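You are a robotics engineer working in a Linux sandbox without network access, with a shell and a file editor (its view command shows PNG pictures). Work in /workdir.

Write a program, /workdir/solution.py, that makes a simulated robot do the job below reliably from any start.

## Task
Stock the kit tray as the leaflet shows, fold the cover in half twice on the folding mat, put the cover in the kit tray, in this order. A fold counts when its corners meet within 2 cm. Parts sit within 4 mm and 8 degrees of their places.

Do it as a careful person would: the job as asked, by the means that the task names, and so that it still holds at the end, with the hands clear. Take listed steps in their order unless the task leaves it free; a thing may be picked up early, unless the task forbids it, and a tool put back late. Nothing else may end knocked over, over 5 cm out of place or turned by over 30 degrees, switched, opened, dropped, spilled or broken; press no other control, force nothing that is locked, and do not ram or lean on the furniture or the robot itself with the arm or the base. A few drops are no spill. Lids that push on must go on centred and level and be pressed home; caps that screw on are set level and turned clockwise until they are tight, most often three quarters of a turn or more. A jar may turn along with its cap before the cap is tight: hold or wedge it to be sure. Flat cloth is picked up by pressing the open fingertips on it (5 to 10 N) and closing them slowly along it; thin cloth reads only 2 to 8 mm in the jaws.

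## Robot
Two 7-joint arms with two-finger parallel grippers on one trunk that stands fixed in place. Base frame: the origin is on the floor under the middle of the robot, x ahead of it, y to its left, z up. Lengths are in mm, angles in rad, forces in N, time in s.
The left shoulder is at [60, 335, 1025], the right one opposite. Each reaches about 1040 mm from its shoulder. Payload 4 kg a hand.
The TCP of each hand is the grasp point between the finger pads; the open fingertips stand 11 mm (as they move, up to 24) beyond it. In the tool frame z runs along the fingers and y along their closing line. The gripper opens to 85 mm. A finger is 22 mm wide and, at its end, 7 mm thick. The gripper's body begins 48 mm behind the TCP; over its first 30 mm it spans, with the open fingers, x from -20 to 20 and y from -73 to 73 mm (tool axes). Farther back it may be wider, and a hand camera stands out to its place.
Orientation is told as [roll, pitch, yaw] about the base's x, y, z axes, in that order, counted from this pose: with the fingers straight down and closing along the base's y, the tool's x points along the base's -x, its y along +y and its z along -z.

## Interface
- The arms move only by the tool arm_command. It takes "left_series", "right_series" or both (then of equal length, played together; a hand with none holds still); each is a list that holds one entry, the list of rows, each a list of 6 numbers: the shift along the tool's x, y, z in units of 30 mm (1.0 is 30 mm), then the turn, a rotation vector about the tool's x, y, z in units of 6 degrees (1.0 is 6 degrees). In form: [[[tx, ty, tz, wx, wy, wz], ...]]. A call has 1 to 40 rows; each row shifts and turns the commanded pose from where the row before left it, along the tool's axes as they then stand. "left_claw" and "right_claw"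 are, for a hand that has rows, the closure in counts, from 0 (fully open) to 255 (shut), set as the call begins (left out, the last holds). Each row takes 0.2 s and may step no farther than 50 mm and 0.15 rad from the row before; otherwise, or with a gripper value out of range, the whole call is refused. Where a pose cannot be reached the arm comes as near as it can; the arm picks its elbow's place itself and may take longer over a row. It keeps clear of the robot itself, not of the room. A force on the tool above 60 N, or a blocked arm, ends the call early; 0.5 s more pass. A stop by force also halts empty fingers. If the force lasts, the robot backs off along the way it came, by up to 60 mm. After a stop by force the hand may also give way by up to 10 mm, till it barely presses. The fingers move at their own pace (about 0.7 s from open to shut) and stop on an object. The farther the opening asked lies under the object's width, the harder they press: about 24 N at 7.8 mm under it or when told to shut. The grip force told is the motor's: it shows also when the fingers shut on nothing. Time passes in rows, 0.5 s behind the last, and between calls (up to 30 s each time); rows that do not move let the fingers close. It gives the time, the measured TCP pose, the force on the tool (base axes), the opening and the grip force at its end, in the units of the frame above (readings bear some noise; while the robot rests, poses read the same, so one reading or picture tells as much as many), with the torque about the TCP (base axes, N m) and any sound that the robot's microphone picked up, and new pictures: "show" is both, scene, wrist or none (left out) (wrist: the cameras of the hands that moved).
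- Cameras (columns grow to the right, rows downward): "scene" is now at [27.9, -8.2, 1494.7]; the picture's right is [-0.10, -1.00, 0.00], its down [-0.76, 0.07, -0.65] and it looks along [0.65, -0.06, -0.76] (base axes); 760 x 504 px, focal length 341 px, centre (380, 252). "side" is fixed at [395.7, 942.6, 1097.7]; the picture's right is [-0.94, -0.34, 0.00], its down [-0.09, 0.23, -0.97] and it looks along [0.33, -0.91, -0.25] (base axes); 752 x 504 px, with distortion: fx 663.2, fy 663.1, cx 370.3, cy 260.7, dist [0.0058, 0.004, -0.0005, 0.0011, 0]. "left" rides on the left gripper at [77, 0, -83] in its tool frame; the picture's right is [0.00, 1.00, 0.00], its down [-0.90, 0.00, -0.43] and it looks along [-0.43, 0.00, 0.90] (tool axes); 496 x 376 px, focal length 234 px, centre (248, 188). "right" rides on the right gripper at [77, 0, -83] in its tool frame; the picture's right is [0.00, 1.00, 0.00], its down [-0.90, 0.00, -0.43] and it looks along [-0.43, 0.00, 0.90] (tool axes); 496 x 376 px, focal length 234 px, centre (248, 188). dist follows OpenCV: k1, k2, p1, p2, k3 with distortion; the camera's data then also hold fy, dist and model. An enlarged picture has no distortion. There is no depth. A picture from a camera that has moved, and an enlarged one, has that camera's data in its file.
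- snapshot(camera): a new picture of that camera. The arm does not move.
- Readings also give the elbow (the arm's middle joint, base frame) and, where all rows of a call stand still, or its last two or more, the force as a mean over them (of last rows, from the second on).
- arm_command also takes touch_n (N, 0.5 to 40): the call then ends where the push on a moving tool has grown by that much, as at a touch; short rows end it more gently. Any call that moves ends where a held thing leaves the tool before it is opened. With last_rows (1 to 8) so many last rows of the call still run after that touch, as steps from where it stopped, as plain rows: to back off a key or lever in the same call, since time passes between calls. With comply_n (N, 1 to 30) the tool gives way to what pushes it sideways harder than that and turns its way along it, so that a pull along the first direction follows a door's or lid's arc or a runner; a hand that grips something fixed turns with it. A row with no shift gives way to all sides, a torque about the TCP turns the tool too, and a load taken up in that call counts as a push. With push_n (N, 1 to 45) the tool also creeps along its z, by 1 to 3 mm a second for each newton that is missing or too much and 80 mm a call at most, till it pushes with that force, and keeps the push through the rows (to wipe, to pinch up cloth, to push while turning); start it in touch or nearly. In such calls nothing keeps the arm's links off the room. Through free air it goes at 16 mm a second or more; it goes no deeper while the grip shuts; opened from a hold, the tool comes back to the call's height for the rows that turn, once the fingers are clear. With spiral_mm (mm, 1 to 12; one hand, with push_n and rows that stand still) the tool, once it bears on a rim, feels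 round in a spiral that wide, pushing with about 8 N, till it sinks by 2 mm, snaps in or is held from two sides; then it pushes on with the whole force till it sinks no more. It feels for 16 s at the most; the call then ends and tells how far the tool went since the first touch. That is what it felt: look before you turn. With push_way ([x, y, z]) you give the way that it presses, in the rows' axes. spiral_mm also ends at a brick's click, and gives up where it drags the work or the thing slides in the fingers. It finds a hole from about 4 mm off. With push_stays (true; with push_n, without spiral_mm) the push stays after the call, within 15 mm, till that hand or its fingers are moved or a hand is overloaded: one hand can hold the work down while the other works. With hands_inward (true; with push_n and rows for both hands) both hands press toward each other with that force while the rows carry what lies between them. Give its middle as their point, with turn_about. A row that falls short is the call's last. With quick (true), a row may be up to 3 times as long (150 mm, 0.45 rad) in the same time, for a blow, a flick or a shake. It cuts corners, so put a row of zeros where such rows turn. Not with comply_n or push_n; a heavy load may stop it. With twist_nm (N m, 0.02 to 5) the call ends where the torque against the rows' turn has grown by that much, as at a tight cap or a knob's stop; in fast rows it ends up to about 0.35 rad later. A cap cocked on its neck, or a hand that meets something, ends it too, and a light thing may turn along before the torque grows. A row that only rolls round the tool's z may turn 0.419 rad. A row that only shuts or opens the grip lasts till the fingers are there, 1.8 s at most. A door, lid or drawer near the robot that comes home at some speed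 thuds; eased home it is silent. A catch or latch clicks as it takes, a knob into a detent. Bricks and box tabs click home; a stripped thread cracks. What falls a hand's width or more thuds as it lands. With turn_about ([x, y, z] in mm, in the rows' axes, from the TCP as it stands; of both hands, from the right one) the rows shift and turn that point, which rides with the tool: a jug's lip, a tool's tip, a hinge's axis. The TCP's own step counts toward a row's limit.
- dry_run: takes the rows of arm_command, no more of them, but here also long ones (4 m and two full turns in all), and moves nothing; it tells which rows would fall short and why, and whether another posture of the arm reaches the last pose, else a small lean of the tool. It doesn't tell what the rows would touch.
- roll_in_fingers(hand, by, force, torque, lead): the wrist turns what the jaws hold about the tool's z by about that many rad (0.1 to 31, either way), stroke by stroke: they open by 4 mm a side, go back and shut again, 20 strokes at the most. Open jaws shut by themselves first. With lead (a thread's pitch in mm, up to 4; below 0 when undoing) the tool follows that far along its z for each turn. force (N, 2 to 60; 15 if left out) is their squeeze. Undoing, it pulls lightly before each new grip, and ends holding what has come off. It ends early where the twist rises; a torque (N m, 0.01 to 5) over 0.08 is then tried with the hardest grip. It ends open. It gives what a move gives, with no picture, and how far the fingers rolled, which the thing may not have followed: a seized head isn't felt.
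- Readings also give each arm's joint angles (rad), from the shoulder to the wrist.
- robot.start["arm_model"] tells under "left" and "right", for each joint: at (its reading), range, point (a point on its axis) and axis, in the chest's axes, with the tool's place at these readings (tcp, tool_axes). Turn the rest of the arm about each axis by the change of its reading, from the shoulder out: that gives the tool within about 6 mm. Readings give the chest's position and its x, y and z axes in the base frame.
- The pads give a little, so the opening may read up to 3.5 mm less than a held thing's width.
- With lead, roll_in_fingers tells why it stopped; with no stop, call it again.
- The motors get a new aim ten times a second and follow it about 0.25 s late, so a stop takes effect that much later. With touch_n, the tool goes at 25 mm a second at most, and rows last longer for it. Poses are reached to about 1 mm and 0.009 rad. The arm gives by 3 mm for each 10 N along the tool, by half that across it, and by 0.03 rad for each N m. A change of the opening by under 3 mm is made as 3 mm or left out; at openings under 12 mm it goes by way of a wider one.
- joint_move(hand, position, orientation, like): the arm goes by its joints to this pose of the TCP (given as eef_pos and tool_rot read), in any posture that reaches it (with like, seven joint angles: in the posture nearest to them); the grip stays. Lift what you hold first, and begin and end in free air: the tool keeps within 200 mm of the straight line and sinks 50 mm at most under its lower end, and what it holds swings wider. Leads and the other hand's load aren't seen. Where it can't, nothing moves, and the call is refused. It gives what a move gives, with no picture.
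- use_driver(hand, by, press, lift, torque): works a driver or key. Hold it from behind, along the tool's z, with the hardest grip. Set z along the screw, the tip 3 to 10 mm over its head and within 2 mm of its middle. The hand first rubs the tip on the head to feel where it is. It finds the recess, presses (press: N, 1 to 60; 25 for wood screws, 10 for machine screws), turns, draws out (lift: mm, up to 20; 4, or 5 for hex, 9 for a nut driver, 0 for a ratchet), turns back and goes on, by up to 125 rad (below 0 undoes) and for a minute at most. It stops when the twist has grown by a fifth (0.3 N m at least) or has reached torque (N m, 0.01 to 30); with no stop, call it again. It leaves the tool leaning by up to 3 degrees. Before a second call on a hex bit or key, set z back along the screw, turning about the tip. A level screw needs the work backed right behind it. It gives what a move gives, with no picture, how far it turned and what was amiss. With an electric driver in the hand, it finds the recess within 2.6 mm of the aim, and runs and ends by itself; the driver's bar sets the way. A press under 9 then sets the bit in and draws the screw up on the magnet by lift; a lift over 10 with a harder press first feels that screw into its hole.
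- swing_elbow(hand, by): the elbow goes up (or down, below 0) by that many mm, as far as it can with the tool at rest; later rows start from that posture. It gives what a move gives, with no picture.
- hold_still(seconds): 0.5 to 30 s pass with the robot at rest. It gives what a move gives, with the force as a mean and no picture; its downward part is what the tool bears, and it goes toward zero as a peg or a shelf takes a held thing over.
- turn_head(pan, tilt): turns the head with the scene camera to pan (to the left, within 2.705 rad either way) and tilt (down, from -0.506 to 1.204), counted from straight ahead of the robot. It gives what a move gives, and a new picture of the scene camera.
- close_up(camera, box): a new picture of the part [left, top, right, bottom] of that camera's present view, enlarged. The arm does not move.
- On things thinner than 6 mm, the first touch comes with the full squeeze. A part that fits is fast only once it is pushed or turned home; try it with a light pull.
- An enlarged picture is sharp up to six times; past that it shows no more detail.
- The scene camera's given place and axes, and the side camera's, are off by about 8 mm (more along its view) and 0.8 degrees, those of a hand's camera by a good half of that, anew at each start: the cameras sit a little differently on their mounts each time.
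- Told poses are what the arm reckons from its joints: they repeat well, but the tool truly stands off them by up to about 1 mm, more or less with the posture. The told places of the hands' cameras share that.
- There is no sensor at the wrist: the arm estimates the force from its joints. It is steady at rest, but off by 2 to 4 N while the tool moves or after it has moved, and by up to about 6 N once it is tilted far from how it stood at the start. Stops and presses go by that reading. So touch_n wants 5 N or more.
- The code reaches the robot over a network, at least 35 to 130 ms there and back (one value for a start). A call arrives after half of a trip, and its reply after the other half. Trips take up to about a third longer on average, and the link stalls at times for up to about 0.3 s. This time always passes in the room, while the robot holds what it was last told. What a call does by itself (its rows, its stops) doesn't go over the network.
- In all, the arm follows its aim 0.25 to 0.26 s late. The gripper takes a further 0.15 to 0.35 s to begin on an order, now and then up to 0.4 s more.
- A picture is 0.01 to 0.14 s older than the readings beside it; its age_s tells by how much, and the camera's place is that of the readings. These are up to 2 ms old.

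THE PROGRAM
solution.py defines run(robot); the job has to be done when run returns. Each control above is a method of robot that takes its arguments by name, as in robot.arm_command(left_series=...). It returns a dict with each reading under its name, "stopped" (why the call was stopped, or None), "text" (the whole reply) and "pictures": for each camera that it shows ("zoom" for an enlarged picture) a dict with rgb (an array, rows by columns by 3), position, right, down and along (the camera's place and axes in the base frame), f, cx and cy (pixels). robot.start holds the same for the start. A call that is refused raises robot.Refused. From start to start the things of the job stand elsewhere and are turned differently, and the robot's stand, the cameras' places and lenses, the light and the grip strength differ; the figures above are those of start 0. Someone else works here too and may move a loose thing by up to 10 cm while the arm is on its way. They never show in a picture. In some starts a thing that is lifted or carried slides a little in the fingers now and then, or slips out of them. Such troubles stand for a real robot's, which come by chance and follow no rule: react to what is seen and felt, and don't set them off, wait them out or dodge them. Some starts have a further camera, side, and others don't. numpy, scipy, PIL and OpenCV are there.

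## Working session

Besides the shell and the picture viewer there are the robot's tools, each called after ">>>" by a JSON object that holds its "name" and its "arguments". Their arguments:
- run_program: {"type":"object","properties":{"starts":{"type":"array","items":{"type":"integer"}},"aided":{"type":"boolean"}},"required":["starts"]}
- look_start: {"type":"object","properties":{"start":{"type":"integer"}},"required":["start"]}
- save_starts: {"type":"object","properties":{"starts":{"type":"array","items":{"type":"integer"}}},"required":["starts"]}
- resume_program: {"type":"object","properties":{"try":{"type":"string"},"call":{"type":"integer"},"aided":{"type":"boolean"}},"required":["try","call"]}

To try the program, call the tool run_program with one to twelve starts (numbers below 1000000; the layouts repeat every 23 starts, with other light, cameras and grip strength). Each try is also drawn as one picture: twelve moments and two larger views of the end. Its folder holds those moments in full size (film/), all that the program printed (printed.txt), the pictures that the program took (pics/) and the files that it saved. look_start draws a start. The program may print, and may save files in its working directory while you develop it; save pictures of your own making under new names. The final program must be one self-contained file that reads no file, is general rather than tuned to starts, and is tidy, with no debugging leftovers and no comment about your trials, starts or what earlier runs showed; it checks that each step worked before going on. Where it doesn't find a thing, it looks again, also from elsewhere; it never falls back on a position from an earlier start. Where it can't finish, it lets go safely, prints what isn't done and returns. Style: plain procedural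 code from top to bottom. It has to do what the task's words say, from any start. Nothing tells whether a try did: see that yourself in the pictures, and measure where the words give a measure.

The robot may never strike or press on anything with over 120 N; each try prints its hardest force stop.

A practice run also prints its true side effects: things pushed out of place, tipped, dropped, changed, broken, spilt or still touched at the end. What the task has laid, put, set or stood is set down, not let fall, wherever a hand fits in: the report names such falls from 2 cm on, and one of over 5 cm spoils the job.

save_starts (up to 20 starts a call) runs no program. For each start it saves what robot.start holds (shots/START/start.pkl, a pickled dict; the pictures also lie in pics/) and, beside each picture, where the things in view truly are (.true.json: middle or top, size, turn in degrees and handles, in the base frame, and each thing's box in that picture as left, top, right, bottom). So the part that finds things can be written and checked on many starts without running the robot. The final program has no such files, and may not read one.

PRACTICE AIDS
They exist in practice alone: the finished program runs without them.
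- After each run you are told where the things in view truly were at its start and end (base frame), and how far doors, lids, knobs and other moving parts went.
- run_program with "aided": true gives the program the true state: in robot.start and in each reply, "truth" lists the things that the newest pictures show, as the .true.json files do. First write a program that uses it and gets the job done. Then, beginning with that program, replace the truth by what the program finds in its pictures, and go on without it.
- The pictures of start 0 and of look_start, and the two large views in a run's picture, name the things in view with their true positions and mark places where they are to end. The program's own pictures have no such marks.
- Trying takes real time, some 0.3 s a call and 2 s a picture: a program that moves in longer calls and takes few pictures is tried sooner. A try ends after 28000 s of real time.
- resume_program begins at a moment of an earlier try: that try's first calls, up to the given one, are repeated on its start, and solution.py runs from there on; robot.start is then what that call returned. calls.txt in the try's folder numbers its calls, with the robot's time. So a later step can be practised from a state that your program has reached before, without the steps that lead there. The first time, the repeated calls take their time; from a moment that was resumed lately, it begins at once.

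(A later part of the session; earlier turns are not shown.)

View /tmp/a.png

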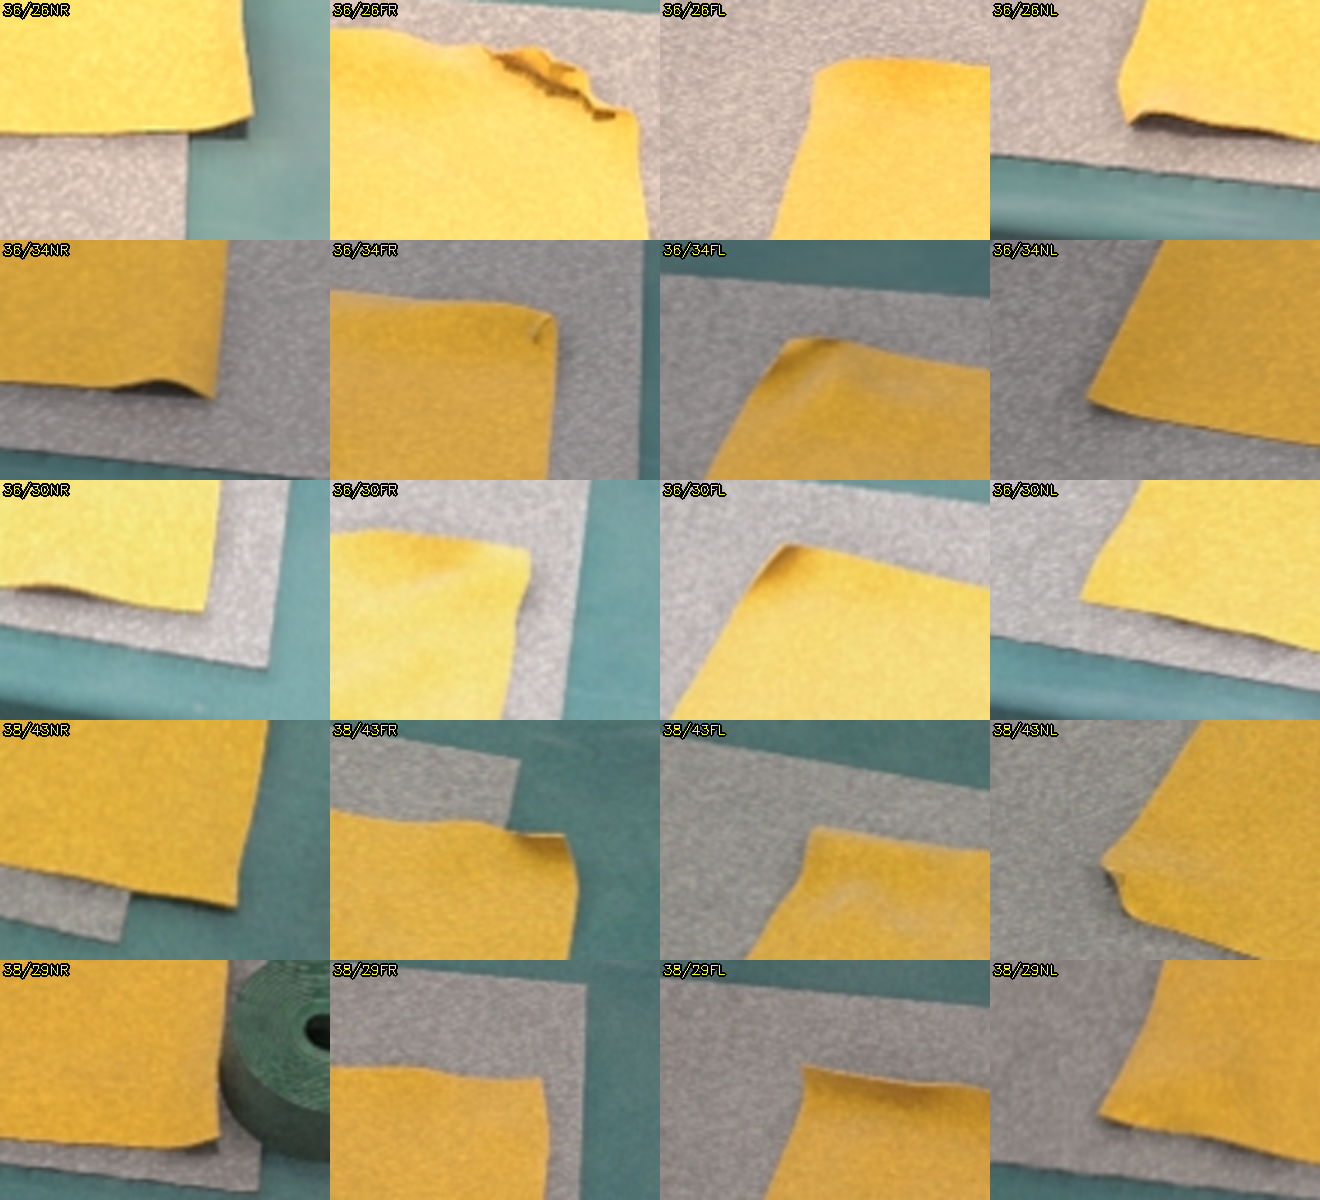

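```bash
cd /workdir; wc -l dev/{head,motion,dbg,vision,survey,stock,cloth,fold,exp7,x19}.py; cat dev/head.py dev/motion.py dev/dbg.py
```

```text
   38 dev/head.py
  185 dev/motion.py
   62 dev/dbg.py
  319 dev/vision.py
   72 dev/survey.py
  278 dev/stock.py
  360 dev/cloth.py
  210 dev/fold.py
   30 dev/exp7.py
   49 dev/x19.py
 1603 total
"""Stock the kit tray, spread the cover, fold it twice and lay it in the tray.

Lengths are in mm, angles in rad. A hand pose is [x, y, z, yaw, lean_x, lean_y], where the lean
points the way in which the fingers tip out of the vertical. A frame on the table is [x, y, yaw].
"""
import cv2
import numpy as np
from scipy.ndimage import minimum_filter1d
from scipy.optimize import least_squares
from scipy.spatial.transform import Rotation

UP = np.array([0.0, 0.0, 1.0])
HAND_DOWN = np.diag([-1.0, 1.0, -1.0])
SHOULDER = {"left": np.array([60.0, 335.0, 1025.0]), "right": np.array([60.0, -335.0, 1025.0])}
UPPER_ARM, FOREARM, WRIST_TO_TCP = 421.0, 314.4, 309.5
EASY_JOINTS = [0.0, 0.25, 0.0, 1.75, 0.0, 1.15, 0.0]
WORKSPACE = (300, -950), (1350, 800)
HANDS, CAMERAS = ("left", "right"), ("left", "right", "scene")

MAT_SIZE, MAT_TOP = np.array([420.0, 500.0]), 2.0
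TRAY_SIZE, TRAY_RIM, TRAY_FLOOR = np.array([320.0, 290.0]), 27.2, 4.0
BAY, PEG_ROW, PEG_TOP, HOLE = 40.0, -118.0, 49.5, 6.0
BOX_LENGTH = 70.0
# The tray's walls, ribs and pegs in its own frame: centre x and y, half sizes, height over the table.
TRAY_BLOCKS = np.array([(x, 0, 2, 145, TRAY_RIM) for x in (-158, -78, 158)] + [(0, y, 160, 2, TRAY_RIM) for y in (-143, 143)]
                       + [(PEG_ROW, y, 38, 1.5, 18) for y in (-126, -90)] + [(PEG_ROW, y, 4, 4, PEG_TOP) for y in (108, 36, -36)])
# Width across the jaws, height, and height of the fingertips over the part's foot when it is held.
PARTS = {"spool": (37.0, 66.0, 36.0), "coil": (50.0, 24.0, 9.0), "reel": (50.0, 25.0, 9.0), "box": (30.0, 45.0, 24.0)}
# The leaflet's steps: part, its place along the row of pegs, and its foot's height over the tray's floor.
KIT = [("spool", 108.0, 0.0), ("coil", 36.0, 0.0), ("reel", -36.0, 0.0),
       ("coil", 36.0, 24.0), ("reel", -36.0, 25.0), ("box", -108.0, 0.0)]
COVER_SIZE = np.array([348.0, 414.0])
# How far the jaws open to pinch cloth from above and to clamp it from the side, and the hand's lean for the clamp.
PINCH, CLAMP, CLAMP_LEAN = 36.0, 56.0, 1.2
CHANCE = np.random.default_rng(1)

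now = {}
room = {}


def vec(*values):
    return np.array(values, float)


def norm(v):
    return float(np.linalg.norm(v))


def unit(v):
    return np.asarray(v, float) / max(norm(v), 1e-9)


def heading(angle):
    return vec(np.cos(angle), np.sin(angle))


def bearing(v):
    return float(np.arctan2(v[1], v[0]))


def wrap(angle, period=2 * np.pi):
    return (angle + period / 2) % period - period / 2


def turn(rotvec):
    return cv2.Rodrigues(np.array(rotvec, float))[0]


def axes(pose):
    return turn([pose[5], -pose[4], 0]) @ turn([0, 0, pose[3]]) @ HAND_DOWN


def home_yaw(hand):
    return np.pi if hand == "left" else -np.pi


def measured(hand):
    return (np.array(now[hand + "_eef_pos"], float),
            Rotation.from_euler("xyz", now[hand + "_tool_rot"]).as_matrix() @ HAND_DOWN)


def here(hand):
    place, frame = measured(hand)
    lean = unit(frame[:2, 2]) * np.arccos(np.clip(-frame[2, 2], -1, 1))
    upright = turn([-lean[1], lean[0], 0]) @ frame
    last = now.get(hand + "_yaw", home_yaw(hand) - np.sign(home_yaw(hand)) * now[hand + "_joint angles"][6])
    return np.r_[place, last + wrap(bearing(-upright[:, 0]) - last), lean]


def opening(hand):
    return now[hand + "_gripper_width"]


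def tip_length(width):
    return np.sqrt(57.7 ** 2 - (width / 2 - 5.2) ** 2) - 33.0


def counts(width):
    return int(np.clip(round(255 * (1 - width / 85.0)), 0, 255))


def yaw_for(hand, closing):
    return home_yaw(hand) + wrap(closing - np.pi / 2 - home_yaw(hand), np.pi)


def forearm_way(hand, wrist):
    span, along = norm(wrist - SHOULDER[hand]), unit(wrist - SHOULDER[hand])
    at_wrist = np.arccos(np.clip((span ** 2 + FOREARM ** 2 - UPPER_ARM ** 2) / (2 * span * FOREARM), -1, 1))
    return np.cos(at_wrist) * along - np.sin(at_wrist) * unit(UP - along[2] * along)


def within_reach(hand, pose):
    fingers = axes(pose)[:, 2]
    wrist = pose[:3] - WRIST_TO_TCP * fingers
    return 300 < norm(wrist - SHOULDER[hand]) < 722 and forearm_way(hand, wrist) @ fingers > np.cos(1.8)


def reaching(hand, place, yaw, way=None, least=0.0, most=1.4, tip=0.0):
    """The least leaning pose that brings the point this far beyond the TCP to the place, or None."""
    outward = unit((place - SHOULDER[hand])[:2])
    way = outward if way is None else way * np.copysign(1, way @ outward)
    for lean in np.arange(least, most, 0.02):
        pose = np.r_[place, yaw, lean * way]
        pose[:3] -= tip * axes(pose)[:, 2]
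        if within_reach(hand, pose):
            return pose
    return None


def arm_frames(hand, joints):
    model = room["arm_model"][hand]
    frame, shift, points, lines = np.eye(3), np.array(now["chest position"], float), [], []
    for point, axis, change in zip(np.array(model["point"]), model["axis"], joints - np.array(model["at"])):
        points.append(frame @ point + shift)
        lines.append(frame @ axis)
        step = turn(unit(axis) * change)
        shift, frame = shift + frame @ (point - step @ point), frame @ step
    return frame @ model["tcp"] + shift, frame @ np.transpose(model["tool_axes"]), np.array(points), np.array(lines)


def follow(hand, joints, pose):
    for _ in range(3):
        place, frame, points, lines = arm_frames(hand, joints)
        error = np.r_[(pose[:3] - place) / 1000, Rotation.from_matrix(axes(pose) @ frame.T).as_rotvec()]
        jacobian = np.r_[np.cross(lines, place - points).T / 1000, lines.T]
        joints = joints + jacobian.T @ np.linalg.solve(jacobian @ jacobian.T + 1e-4 * np.eye(6), error)
    return joints


def elbow_sag(hand, joints):
    points = arm_frames(hand, joints)[2]
    along = unit(points[5] - points[1])
    elbow = points[3] - points[1]
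    elbow -= (elbow @ along) * along
    return (unit(UP - along[2] * along) * norm(elbow) - elbow)[2], points[3]


def rows_before_elbow_strays(hand, path, raised):
    joints = np.array(now[hand + "_joint angles"], float)
    most = max(110, raised * (elbow_sag(hand, joints)[0] + 70))
    for done, pose in enumerate(path):
        joints = follow(hand, joints, pose)
        sag, elbow = elbow_sag(hand, joints)
        if sag > most or (sag > 8 and elbow[1] < room["wall"] + 120):
            return done
    return len(path)


def note(reply):
    now.update(reply)
    now.update({hand + "_yaw": here(hand)[3] for hand in HANDS})
    return reply


def rows_along(start, path):
    place, frame, rows = start[:3], axes(start), []
    for pose in path:
        spin = Rotation.from_matrix(frame.T @ axes(pose)).as_rotvec()
        rows.append(np.r_[frame.T @ (pose[:3] - place) / 30, np.degrees(spin) / 6].tolist())
        place, frame = pose[:3], axes(pose)
    return rows


def move(robot, goals, step=42.0, rest=0, grip=None, **options):
    goals = {hand: np.atleast_2d(poses) for hand, poses in goals.items()}
    paths = {hand: [here(hand)] for hand in goals}
    for leg in range(max(len(poses) for poses in goals.values())):
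        changes = {hand: poses[min(leg, len(poses) - 1)] - paths[hand][-1] for hand, poses in goals.items()}
        count = 1 + int(max(max(norm(c[:3]) / step, (abs(c[3]) + norm(c[4:])) / 0.135) for c in changes.values()))
        for hand, change in changes.items():
            paths[hand] += list(paths[hand][-1] + np.outer(np.arange(1, count + 1) / count, change))
    paths = {hand: path[1:] + [path[-1]] * rest for hand, path in paths.items()}
    options.update({hand + "_claw": counts(width) for hand, width in (grip or {}).items()})
    raised = False
    while True:
        clear = {hand: rows_before_elbow_strays(hand, path[:40], raised) for hand, path in paths.items()}
        left = len(next(iter(paths.values())))
        count = min(clear.values())
        if not raised and count < min(left, 40):
            for hand in paths:
                if clear[hand] < min(left, 40) and elbow_sag(hand, now[hand + "_joint angles"])[0] > 3:
                    note(robot.swing_elbow(hand=hand, by=300))
            raised = True
            continue
        count = max(min([count] + [sum(abs(pose[3] - here(hand)[3]) < 2.9 for pose in path) for hand, path in paths.items()]), 1)
        series = {hand + "_series": [rows_along(here(hand), path[:count])] for hand, path in paths.items()}
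        if note(robot.arm_command(**series, **options))["stopped"]:
            return False
        if any(norm(here(hand)[:3] - path[count - 1][:3]) > 15 or abs(here(hand)[3] - path[count - 1][3]) > 0.15
               for hand, path in paths.items()):
            return False
        if count == left:
            return True
        paths, raised = {hand: path[count:] for hand, path in paths.items()}, False


def stay(robot, hands, rows, grip=None, **options):
    options.update({hand + "_claw": counts(width) for hand, width in (grip or {}).items()})
    return note(robot.arm_command(**{hand + "_series": [[[0.0] * 6] * rows] for hand in hands}, **options))


def shifted(pose, x=0.0, y=0.0, z=0.0):
    return pose + vec(x, y, z, 0, 0, 0)


import time as _time, pickle as _pickle, json as _json
np.set_printoptions(precision=2, suppress=True, linewidth=220)
_D = {'n': 0, 'truth': {}}
def LOG(*a):
    with open('log.txt', 'a') as f: print(*a, file=f)
def cover():
    return _D['truth'].get('cover')
class Spy:
    def __init__(s, robot):
        s._r = robot; s.start = robot.start; s.Refused = robot.Refused
        for t in robot.start.get('truth') or []: _D['truth'][t['name']] = t
    def __getattr__(s, name):
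        def call(**kw):
            _D['n'] += 1
            r = getattr(s._r, name)(**kw)
            hs = [h for h in ('left', 'right') if h + '_series' in kw or kw.get('hand') == h]
            o = {k: (round(v, 2) if isinstance(v, float) else v) for k, v in kw.items() if not k.endswith('_series') and k != 'push_way'}
            n = [len(kw[k][0]) for k in kw if k.endswith('_series')][:1]
            (hs or name == 'close_up') and LOG('#%d' % _D['n'], r.get('t', ''), name[:5], *n, *['%s=%s' % a for a in o.items()], *['|%s %s r%s F%s w%s e%d' % (h[0], r[h + '_eef_pos'], np.round(r[h + '_tool_rot'], 2).tolist(), r[h + '_force'], r[h + '_gripper_width'], r[h + '_elbow'][1]) for h in hs if h + '_eef_pos' in r])
            if hs:
                for l in r['text'].split('\n'):
                    if not l.startswith(('t:', 'left_', 'right_', 'chest', 'head', 'left joints', 'right joints')): LOG('   !', l)
            for t in r.get('truth') or []: _D['truth'][t['name']] = t
            _D['all'] = r.get('truth')
            if room.get('held') and r.get('truth'):
                pl, fr = measured('right')
                for t in r['truth']:
                    if t['name'].endswith(room['held']['kind']) and norm(np.array(t['centre']) - pl) < 70: LOG('      inhand', fr.T @ (np.array(t['centre']) - pl), t['centre'], 'tilt', t.get('tilt'))
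            c = cover()
            if c and c['own_corners'] != _D.get('lastc'):
                _D['lastc'] = c['own_corners']
                LOG('      cover', np.array(c['own_corners']).astype(int).tolist(), c['lies_open'], c['top_z'])
            if r.get('pictures'):
                with open('calls.jsonl', 'a') as f:
                    print(_json.dumps({'n': _D['n'], 'cams': list(r['pictures']), 'truth': r.get('truth'), 'tag': _D.get('tag'), 'now': {k: v for k, v in {**now, **r}.items() if k.startswith(('left_', 'right_'))}}), file=f)
            return r
        return call
def TAG(*a):
    _D['tag'] = ' '.join(map(str, a)); LOG('==', *a)
def SHOW(robot, *hands):
    for h in hands: robot.snapshot(camera=h)
P = dict(inset=26, left=0.5, right=-4, slack=0, up=2, roll=1.45, bite=57, lay=('low', 0))
def C(robot, tag, *cams):
    for c in cams:
        if c == 't': zoom_on(robot, 'scene', room['scene'], at_level([room['tray'][:2] + d for d in ((-130, -170), (-130, 400), (180, 400), (180, -170))], 742))
        else: SHOW(robot, c)
    if not cams: zoom_on(robot, 'scene', room['scene'], at_level([room['mat'][:2] + d for d in ((-300, -330), (-300, 260), (220, 260), (220, -330))], 742))
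    if not cover(): return True
    o = np.array(cover()['own_corners'])
    D = np.linalg.norm(o[:, None] - o, axis=-1)[np.triu_indices(4, 1)]
    LOG('C', tag, '#%d' % _D['n'], round(opening('left'), 1), round(opening('right'), 1), o.astype(int).tolist(), np.sort(D).astype(int).tolist())
    return True

def MARK():
    if cover():
        o = np.array(cover()['own_corners']); _D['top'] = o[:, 1] > o[:, 1].mean()
def DELTA(tag):
    if cover():
        o = np.array(cover()['own_corners']); t = _D['top']
        LOG('C delta', tag, 'w%.1f' % opening('right'), 'd%.0f' % (o[t, 1].mean() - o[~t, 1].mean()), 'gap %.0f' % np.linalg.norm(o[:, None] - o, axis=-1).max())
```

```bash
cd /workdir; cat dev/fold.py dev/exp7.py dev/x19.py
```

```text
def lip_pose(x, y, z, jaws):
    """The right hand pointing at the table's edge, with the end of its lower pad at this height over the table."""
    pose = vec(x, y, room["table"] + z, -np.pi / 2, CLAMP_LEAN, 0)
    pose[:3] += jaws / 2 * vec(np.cos(CLAMP_LEAN), 0, np.sin(CLAMP_LEAN)) - tip_length(jaws) * axes(pose)[:, 2]
    return pose


def come_to_edge(robot, x, y):
    route = [lip_pose(x - 20, max(y - 150, -30), 120, CLAMP), lip_pose(x - 10, y, 20, CLAMP), lip_pose(x, y, -26, CLAMP)]
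    return move(robot, {"right": route}, grip={"right": CLAMP}, rest=1)


def feel_edge(robot):
    """Find the table's near edge by touch."""
    near, y = room["mat"][0] - MAT_SIZE[0] / 2, max(room["mat"][1] - 100, 90)
    if not come_to_edge(robot, near - 60, y) or move(robot, {"right": lip_pose(near + 10, y, -26, CLAMP)}, step=4, touch_n=5):
        raise RuntimeError("the table's edge was not found")
    room["edge"] = here("right")[0] - lip_pose(0, y, -26, CLAMP)[0]
    LOG('C edge', room["edge"])
    move(robot, {"right": [lip_pose(near - 70, y, -26, CLAMP), lip_pose(near - 80, y - 50, 120, CLAMP), parked("right")]})


def ends_along(picture, place, way, reach):
    """Where the cover begins and ends on the line through the place, counted along its bearing."""
    grid = lattice((-reach, -8), (reach + 0.1, 8.1), 0.5)
    run = grid[is_cover(plan_view(picture, local_to_base(np.r_[place, way], grid), mat_top() + 2)).mean(1) > 0.5, 0, 0]
    LOG('C along', place, round(way, 2), run[[0, -1]] if len(run) else None)
    return run[[0, -1]] if len(run) else vec(0, 0)


def middle_along(picture, place, way, length):
    first, last = ends_along(picture, place, way, length / 2 + 45)
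    return (first + last) / 2 if abs(last - first - length) < 25 else None


def pinch_flat(robot, hand, pose):
    """Pinch up the top layer with both fingertips on the cloth."""
    for force in (8, 10):
        if not move(robot, {hand: [shifted(pose, z=30), shifted(pose, z=8)]}, grip={hand: PINCH}):
            return False
        if press_and_close(robot, hand, force):
            return True
        move(robot, {hand: shifted(here(hand), z=6)}, rest=2, grip={hand: PINCH})
    return False


def first_fold(robot, corners):
    """Lift the cover by the middles of its sides, so that it hangs in halves, and draw it up over the table's edge."""
    depth = COVER_SIZE[0]
    across, ahead = unit(corners[2:].mean(0) - corners[:2].mean(0)), bearing(corners[1:3].mean(0) - corners[[0, 3]].mean(0))
    spots = {"left": corners[2:].mean(0) - 22 * across, "right": corners[:2].mean(0) + 22 * across}
    poses = {hand: pinch_pose(hand, spot, ahead) for hand, spot in spots.items()}
    if any(pose is None for pose in poses.values()):
        return False
    move(robot, {hand: shifted(pose, z=depth / 2 - 15) for hand, pose in poses.items()}, rest=2, grip={hand: PINCH for hand in HANDS})
    for hand, side in zip(HANDS, (1, -1)):
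        off = middle_along(snap(robot, hand), spots[hand] - 14 * side * across, ahead, depth)
        if off is None:
            return False
        poses[hand][:2] += off * heading(ahead)
    if not all(pinch_flat(robot, hand, pose) for hand, pose in poses.items()):
        return False
    points, yaws = {hand: pinch_point(hand)[:2] for hand in HANDS}, {hand: here(hand)[3] for hand in HANDS}
    width, high, end = norm(points["left"] - points["right"]), depth / 2 + 35, depth / 2 - 31

    def abreast(*route):
        return {hand: [(room["edge"] + x, room["mat"][1] + side * width / 2, height, yaws[hand] - ahead) for x, height in route]
                for hand, side in zip(HANDS, (1, -1))}

    if not (carry_cloth(robot, {hand: [(*points[hand], height, yaws[hand]) for height in (100, high)] for hand in HANDS}, step=20)
            and carry_cloth(robot, abreast((-51, high), (-51, 110)), step=25)
            and carry_cloth(robot, abreast((39, 60), (end - 21, 24), (end, 12)), step=20)):
        return False
    stay(robot, HANDS, 3, grip={hand: 30 for hand in HANDS})
    carry_cloth(robot, abreast((end, 100)))
    return True


def clamp_overhang(robot, y):
    """Take both layers where they stand out over the table's edge: one finger under them, one over them."""
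    x = room["edge"] - 2
    if not (come_to_edge(robot, x - 30, y)
            and move(robot, {"right": [lip_pose(x + dx, y, z, CLAMP) for dx, z in ((0, -26), (0, 9), (5, 11))]}, step=8)):
        return False
    for jaws in (40, 26, 13, 0):
        move(robot, {"right": lip_pose(x + 5, y, 11, jaws)}, grip={"right": jaws}, rest=1)
    stay(robot, ["right"], 1)
    return opening("right") > 1.6


def second_fold(robot, corners):
    """Lift the strip by the middles of its long sides, draw it up over the table's edge and steer its fold toward the tray."""
    length, along = COVER_SIZE[1], bearing(corners[2:].mean(0) - corners[:2].mean(0))
    near, far = vec(room["edge"] + 15, corners[[0, 3], 1].mean()), corners[1:3].mean(0) - vec(26, 0)
    if not move(robot, {"left": shifted(pinch_pose("left", far, along), z=length / 2 - 20)}, rest=2, grip={"left": PINCH}):
        return False
    picture = snap(robot, "left")
    offs = [middle_along(picture, place, along, length) for place in (near, far)]
    crease = ends_along(picture, far, 0, 60)[1]
    if None in offs or abs(crease - 26) > 20:
        return False
    far += (crease - P['inset'], offs[1] + P['left'])
    if not (clamp_overhang(robot, near[1] + offs[0] + P['right']) and pinch_flat(robot, "left", pinch_pose("left", far, along))):
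        return False
    C(robot, 'gripped')
    left, right, yaw = pinch_point("left"), pinch_point("right"), here("left")[3]
    (x, y, _), half, quarter = (left + right) / 2, (left - right)[0] / 2 - P['slack'], np.pi / 2
    LOG('C', left, right)

    def carry(*route, step=15):
        goals = {"left": [], "right": []}
        for x, y, height, way, roll in route:
            goals["left"].append(held_at("left", vec(x, y) + half * heading(way), height, yaw + way))
            pose = np.r_[vec(x, y) - half * heading(way), mat_top() + height + P['up'], way - quarter - roll, 1.25 * heading(way)]
            goals["right"].append(shifted(pose, *-tip_length(0) * axes(pose)[:, 2]))
        return all(pose is not None for pose in goals["left"]) and move(robot, goals, step=step) and all(map(grips_cloth, HANDS))

    edge, lane, high, roll = room["edge"], min(room["mat"][1] + 90, 290), length / 2 + 14, P['roll']
    goal = local_to_base(room["tray"], (BAY - 20, 0))[0] - 11
    bend = [(goal - 110 + 110 * np.sin(way), lane - 110 + 110 * np.cos(way), 14, quarter - way, roll) for way in np.linspace(0, quarter, 7)]
    if not (carry((x, y, 20, 0, 0), (x + 30, y, 120, 0, 0), (x + 40, y, high, 0, 0), step=20)
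            and carry((x + 20, lane, high, quarter / 3, 0), (x - 30, lane, high, quarter * 2 / 3, 0), (edge - 52, lane, high, quarter, 0),
                      (edge - 52, lane, 70, quarter, 0), step=25) and C(robot, 'front')
            and carry((edge + 23, lane, 35, quarter, roll / 2), (edge + 83, lane, 16, quarter, roll), bend[0]) and C(robot, 'on')
            and carry(*bend[1:]) and C(robot, 'turned')
            and carry((goal, room["mat"][1] - 205, 14, 0, roll))):
        return False
    C(robot, 'laid')
    stay(robot, HANDS, 3, grip={"left": 30, "right": 14})
    poses = {hand: here(hand) for hand in HANDS}
    move(robot, {"left": [shifted(poses["left"], z=25), shifted(poses["left"], z=100)],
                 "right": [shifted(poses["right"], x=-30, z=10), shifted(poses["right"], x=-60, z=100)]}, step=12)
    return True


def gather_fold(robot, corners):
    """Pin the packet with one fingertip and push the middle of its fold up against it with the other."""
    outward, bite = unit(corners[:2].mean(0) - corners[2:].mean(0)), P['bite']
    along, fold = bearing(outward) + np.pi / 2, vec(corners[:, 0].mean(), corners[:2, 1].mean())
    pose = pinch_pose("right", fold - (bite / 2 - 6) * outward - 8 * heading(along), bearing(outward))
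    if pose is None or not move(robot, {"right": shifted(pose, z=90)}, rest=2, grip={"right": bite}):
        return False
    picture = snap(robot, "right")
    offs = [ends_along(picture, fold + side * heading(along), bearing(outward), 40)[1] for side in (30, 55)]
    far_side = ends_along(picture, fold - 90 * outward, along, 130)[1]
    if max(np.abs(offs)) > P.get('tol', 14) or abs(far_side - COVER_SIZE[0] / 4) > P.get('tol', 14) + 2:
        return False
    pin = shifted(pose, *outward * (offs[0] - bite / 2))

    def astride(jaws, back):
        tilt = P['stack'] / (max(jaws, 14) + 7)
        return shifted(pin, *outward * (jaws / 2 + 24 * tilt - back)) - np.r_[0, 0, 0, 0, tilt * outward]

    last = astride(bite, 0)
    if not move(robot, {"right": [shifted(last, z=30), shifted(last, z=9)]}):
        return False
    press = pressing("right", P['force'])
    for jaws in bite * vec(0.75, 0.5, 0.25, 0):
        if now["right_force"][2] < press["push_n"] - 3:
            stay(robot, ["right"], 7, **press)
        pose = astride(jaws, P['back'])
        note(robot.arm_command(right_series=[rows_along(last, [pose, pose])], right_claw=counts(jaws), **press))
        last = pose
    stay(robot, ["right"], 2, **press)
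    return opening("right") > 2


def stow_cover(robot, corners):
    """Take the folded cover by the middle of its fold and draw it, held low, over the rim into the tray's large bay."""
    if not gather_fold(robot, corners):
        return False
    C(robot, 'gathered', 'right')
    rim, start = TRAY_SIZE[1] / 2, here("right")
    route = [(*local_to_base(room["tray"], (BAY - 4, y)), height, room["tray"][2] - np.pi)
             for y, height in ((rim + 50, 42), (rim - 30, 42), (rim - 110, 25), (-62, 16), (-82, 14))]
    if not move(robot, {"right": [shifted(start, z=12), shifted(start, y=-50, z=12)]}, step=8):
        return False
    C(robot, 'low', 't')
    if not carry_cloth(robot, {"right": route}, step=15):
        return False
    C(robot, 'in', 't')
    stay(robot, ["right"], 3, grip={"right": 26})
    rise(robot, 150)
    return True


def is_rectangle(outline, size):
    corners = corners_of(outline)
    excess = sides_of(corners).reshape(2, 2) - size
    LOG('C quad', corners.astype(int).tolist(), excess.ravel(), 'ragged %.1f' % raggedness(outline, corners))
    return raggedness(outline, corners) < 35 and np.abs(excess).max() < 30


def fold_cover(robot):
    """Spread the cover and fold it twice; gives the packet's corners, or None."""
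    corners = spread_cover(robot)
    C(robot, 'flat')
    TAG('fold 1')
    if not first_fold(robot, corners):
        return None
    outline = see_cover(robot); C(robot, 'strip')
    if not is_rectangle(outline, COVER_SIZE / (2, 1)):
        return None
    TAG('fold 2'); MARK()
    if not second_fold(robot, corners_of(outline)):
        return None
    outline = see_cover(robot); C(robot, 'packet')
    return corners_of(outline) if is_rectangle(outline, COVER_SIZE / 2) else None


def run(robot):
    robot = Spy(robot); begin(robot)
    k = int(abs(now['left_eef_pos'][1] * 10 + now['right_eef_pos'][2] * 10))
    P.update(right=-4, left=0.5, bite=(55, 59)[k % 2])
    try:
        survey(robot)
        LOG('ROOM', {k: v for k, v in room.items() if k not in ('arm_model', 'scene')})
        LOG('C MODE', P)
        stock_tray(robot)
        TAG('edge')
        move(robot, {hand: parked(hand) for hand in HANDS})
        feel_edge(robot)
        room["scene"] = developed("scene", face_head(robot, room["mat"][:2] - vec(0, 100)))
        LOG('ROOM', {k: v for k, v in room.items() if k not in ('arm_model', 'scene')})
        for attempt in range(2):
            packet = fold_cover(robot)
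            if packet is not None:
                break
            print('fold failed'); give_up_hold(robot)
        else:
            return
        TAG('stow')
        if not stow_cover(robot, packet):
            print('stow failed'); stay(robot, ['right'], 3, grip={'right': 30}); rise(robot, 150)
        move(robot, {'right': over_tray(-120, 0, 300, -np.pi, 0.3)}, rest=2, grip={'right': 85})
        C(robot, 'end', 'right')
    except RuntimeError as e:
        print('not done', e)


def REL(tag):
    o = np.array(cover()['own_corners']); _D.setdefault('o0', o)
    d = o - _D['o0']
    LOG('C rel', tag, 'w%.1f' % opening(HAND), d[1].round().tolist(), np.round(d - d[1]).astype(int).tolist(), 'gap %.0f' % np.linalg.norm(o[:, None] - o, axis=-1).max())


def pinch_fold(robot, corners, inset, force):
    outward = unit(corners[:2].mean(0) - corners[2:].mean(0))
    along, fold = bearing(outward) + np.pi / 2, vec(corners[:, 0].mean(), corners[:2, 1].mean())
    for change in np.arange(0, 0.8, 0.05):
        pose = pinch_pose(HAND, fold - inset * outward, along + TURN - change)
        if pose is not None and norm(pose[4:]) < MOST:
            break
    LOG('C pose', pose, change)
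    move(robot, {HAND: shifted(pose, z=90)}, rest=2, grip={HAND: JAWS})
    off = ends_along(snap(robot, HAND), fold, bearing(outward), 40)[1]
    pose = shifted(pose, *outward * off)
    if PIN:
        pin = pinch_pose('left', corners[3] + 30 * outward + PIN * heading(along), along + np.pi / 2)
        move(robot, {'left': [shifted(pin, z=90), shifted(pin, z=12)]}, grip={'left': 0})
        stay(robot, ['left'], 7, push_stays=True, **pressing('left', 6)); REL('pinned')
    move(robot, {HAND: [shifted(pose, z=30), shifted(pose, z=10)]})
    press_and_close(robot, HAND, force); REL('closed')
    if PIN:
        move(robot, {'left': shifted(here('left'), z=100)})


def run(robot):
    robot = resumed(robot)
    corners = corners_of(see_cover(robot)); C(robot, 'packet'); REL('start')
    pinch_fold(robot, corners, INSET, 8)
    C(robot, 'gathered', HAND); REL('pinched')
    rim, start = TRAY_SIZE[1] / 2, here(HAND)
    yaw = start[3]
    route = [(*local_to_base(room["tray"], (BAY - 4, y)), height, yaw)
             for y, height in ((rim + 50, 42), (rim - 30, 42), (rim - 110, 25), (-62, 16), (-82, 14))]
    move(robot, {HAND: [shifted(start, z=12), shifted(start, y=-50, z=12)]}, step=8)
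    C(robot, 'low', HAND); REL('low')
    if HAND == 'left': return
    carry_cloth(robot, {"right": route}, step=15); REL('in')
    stay(robot, ["right"], 3, grip={"right": 26})
    rise(robot, 150)
    move(robot, {'right': over_tray(-120, 0, 300, -np.pi, 0.3)}, rest=2, grip={'right': 85})
    C(robot, 'end', 'right'); REL('end')


HAND, JAWS, TURN, MOST, PIN, INSET = 'right', 24, 0, 0.55, 0, 9
```

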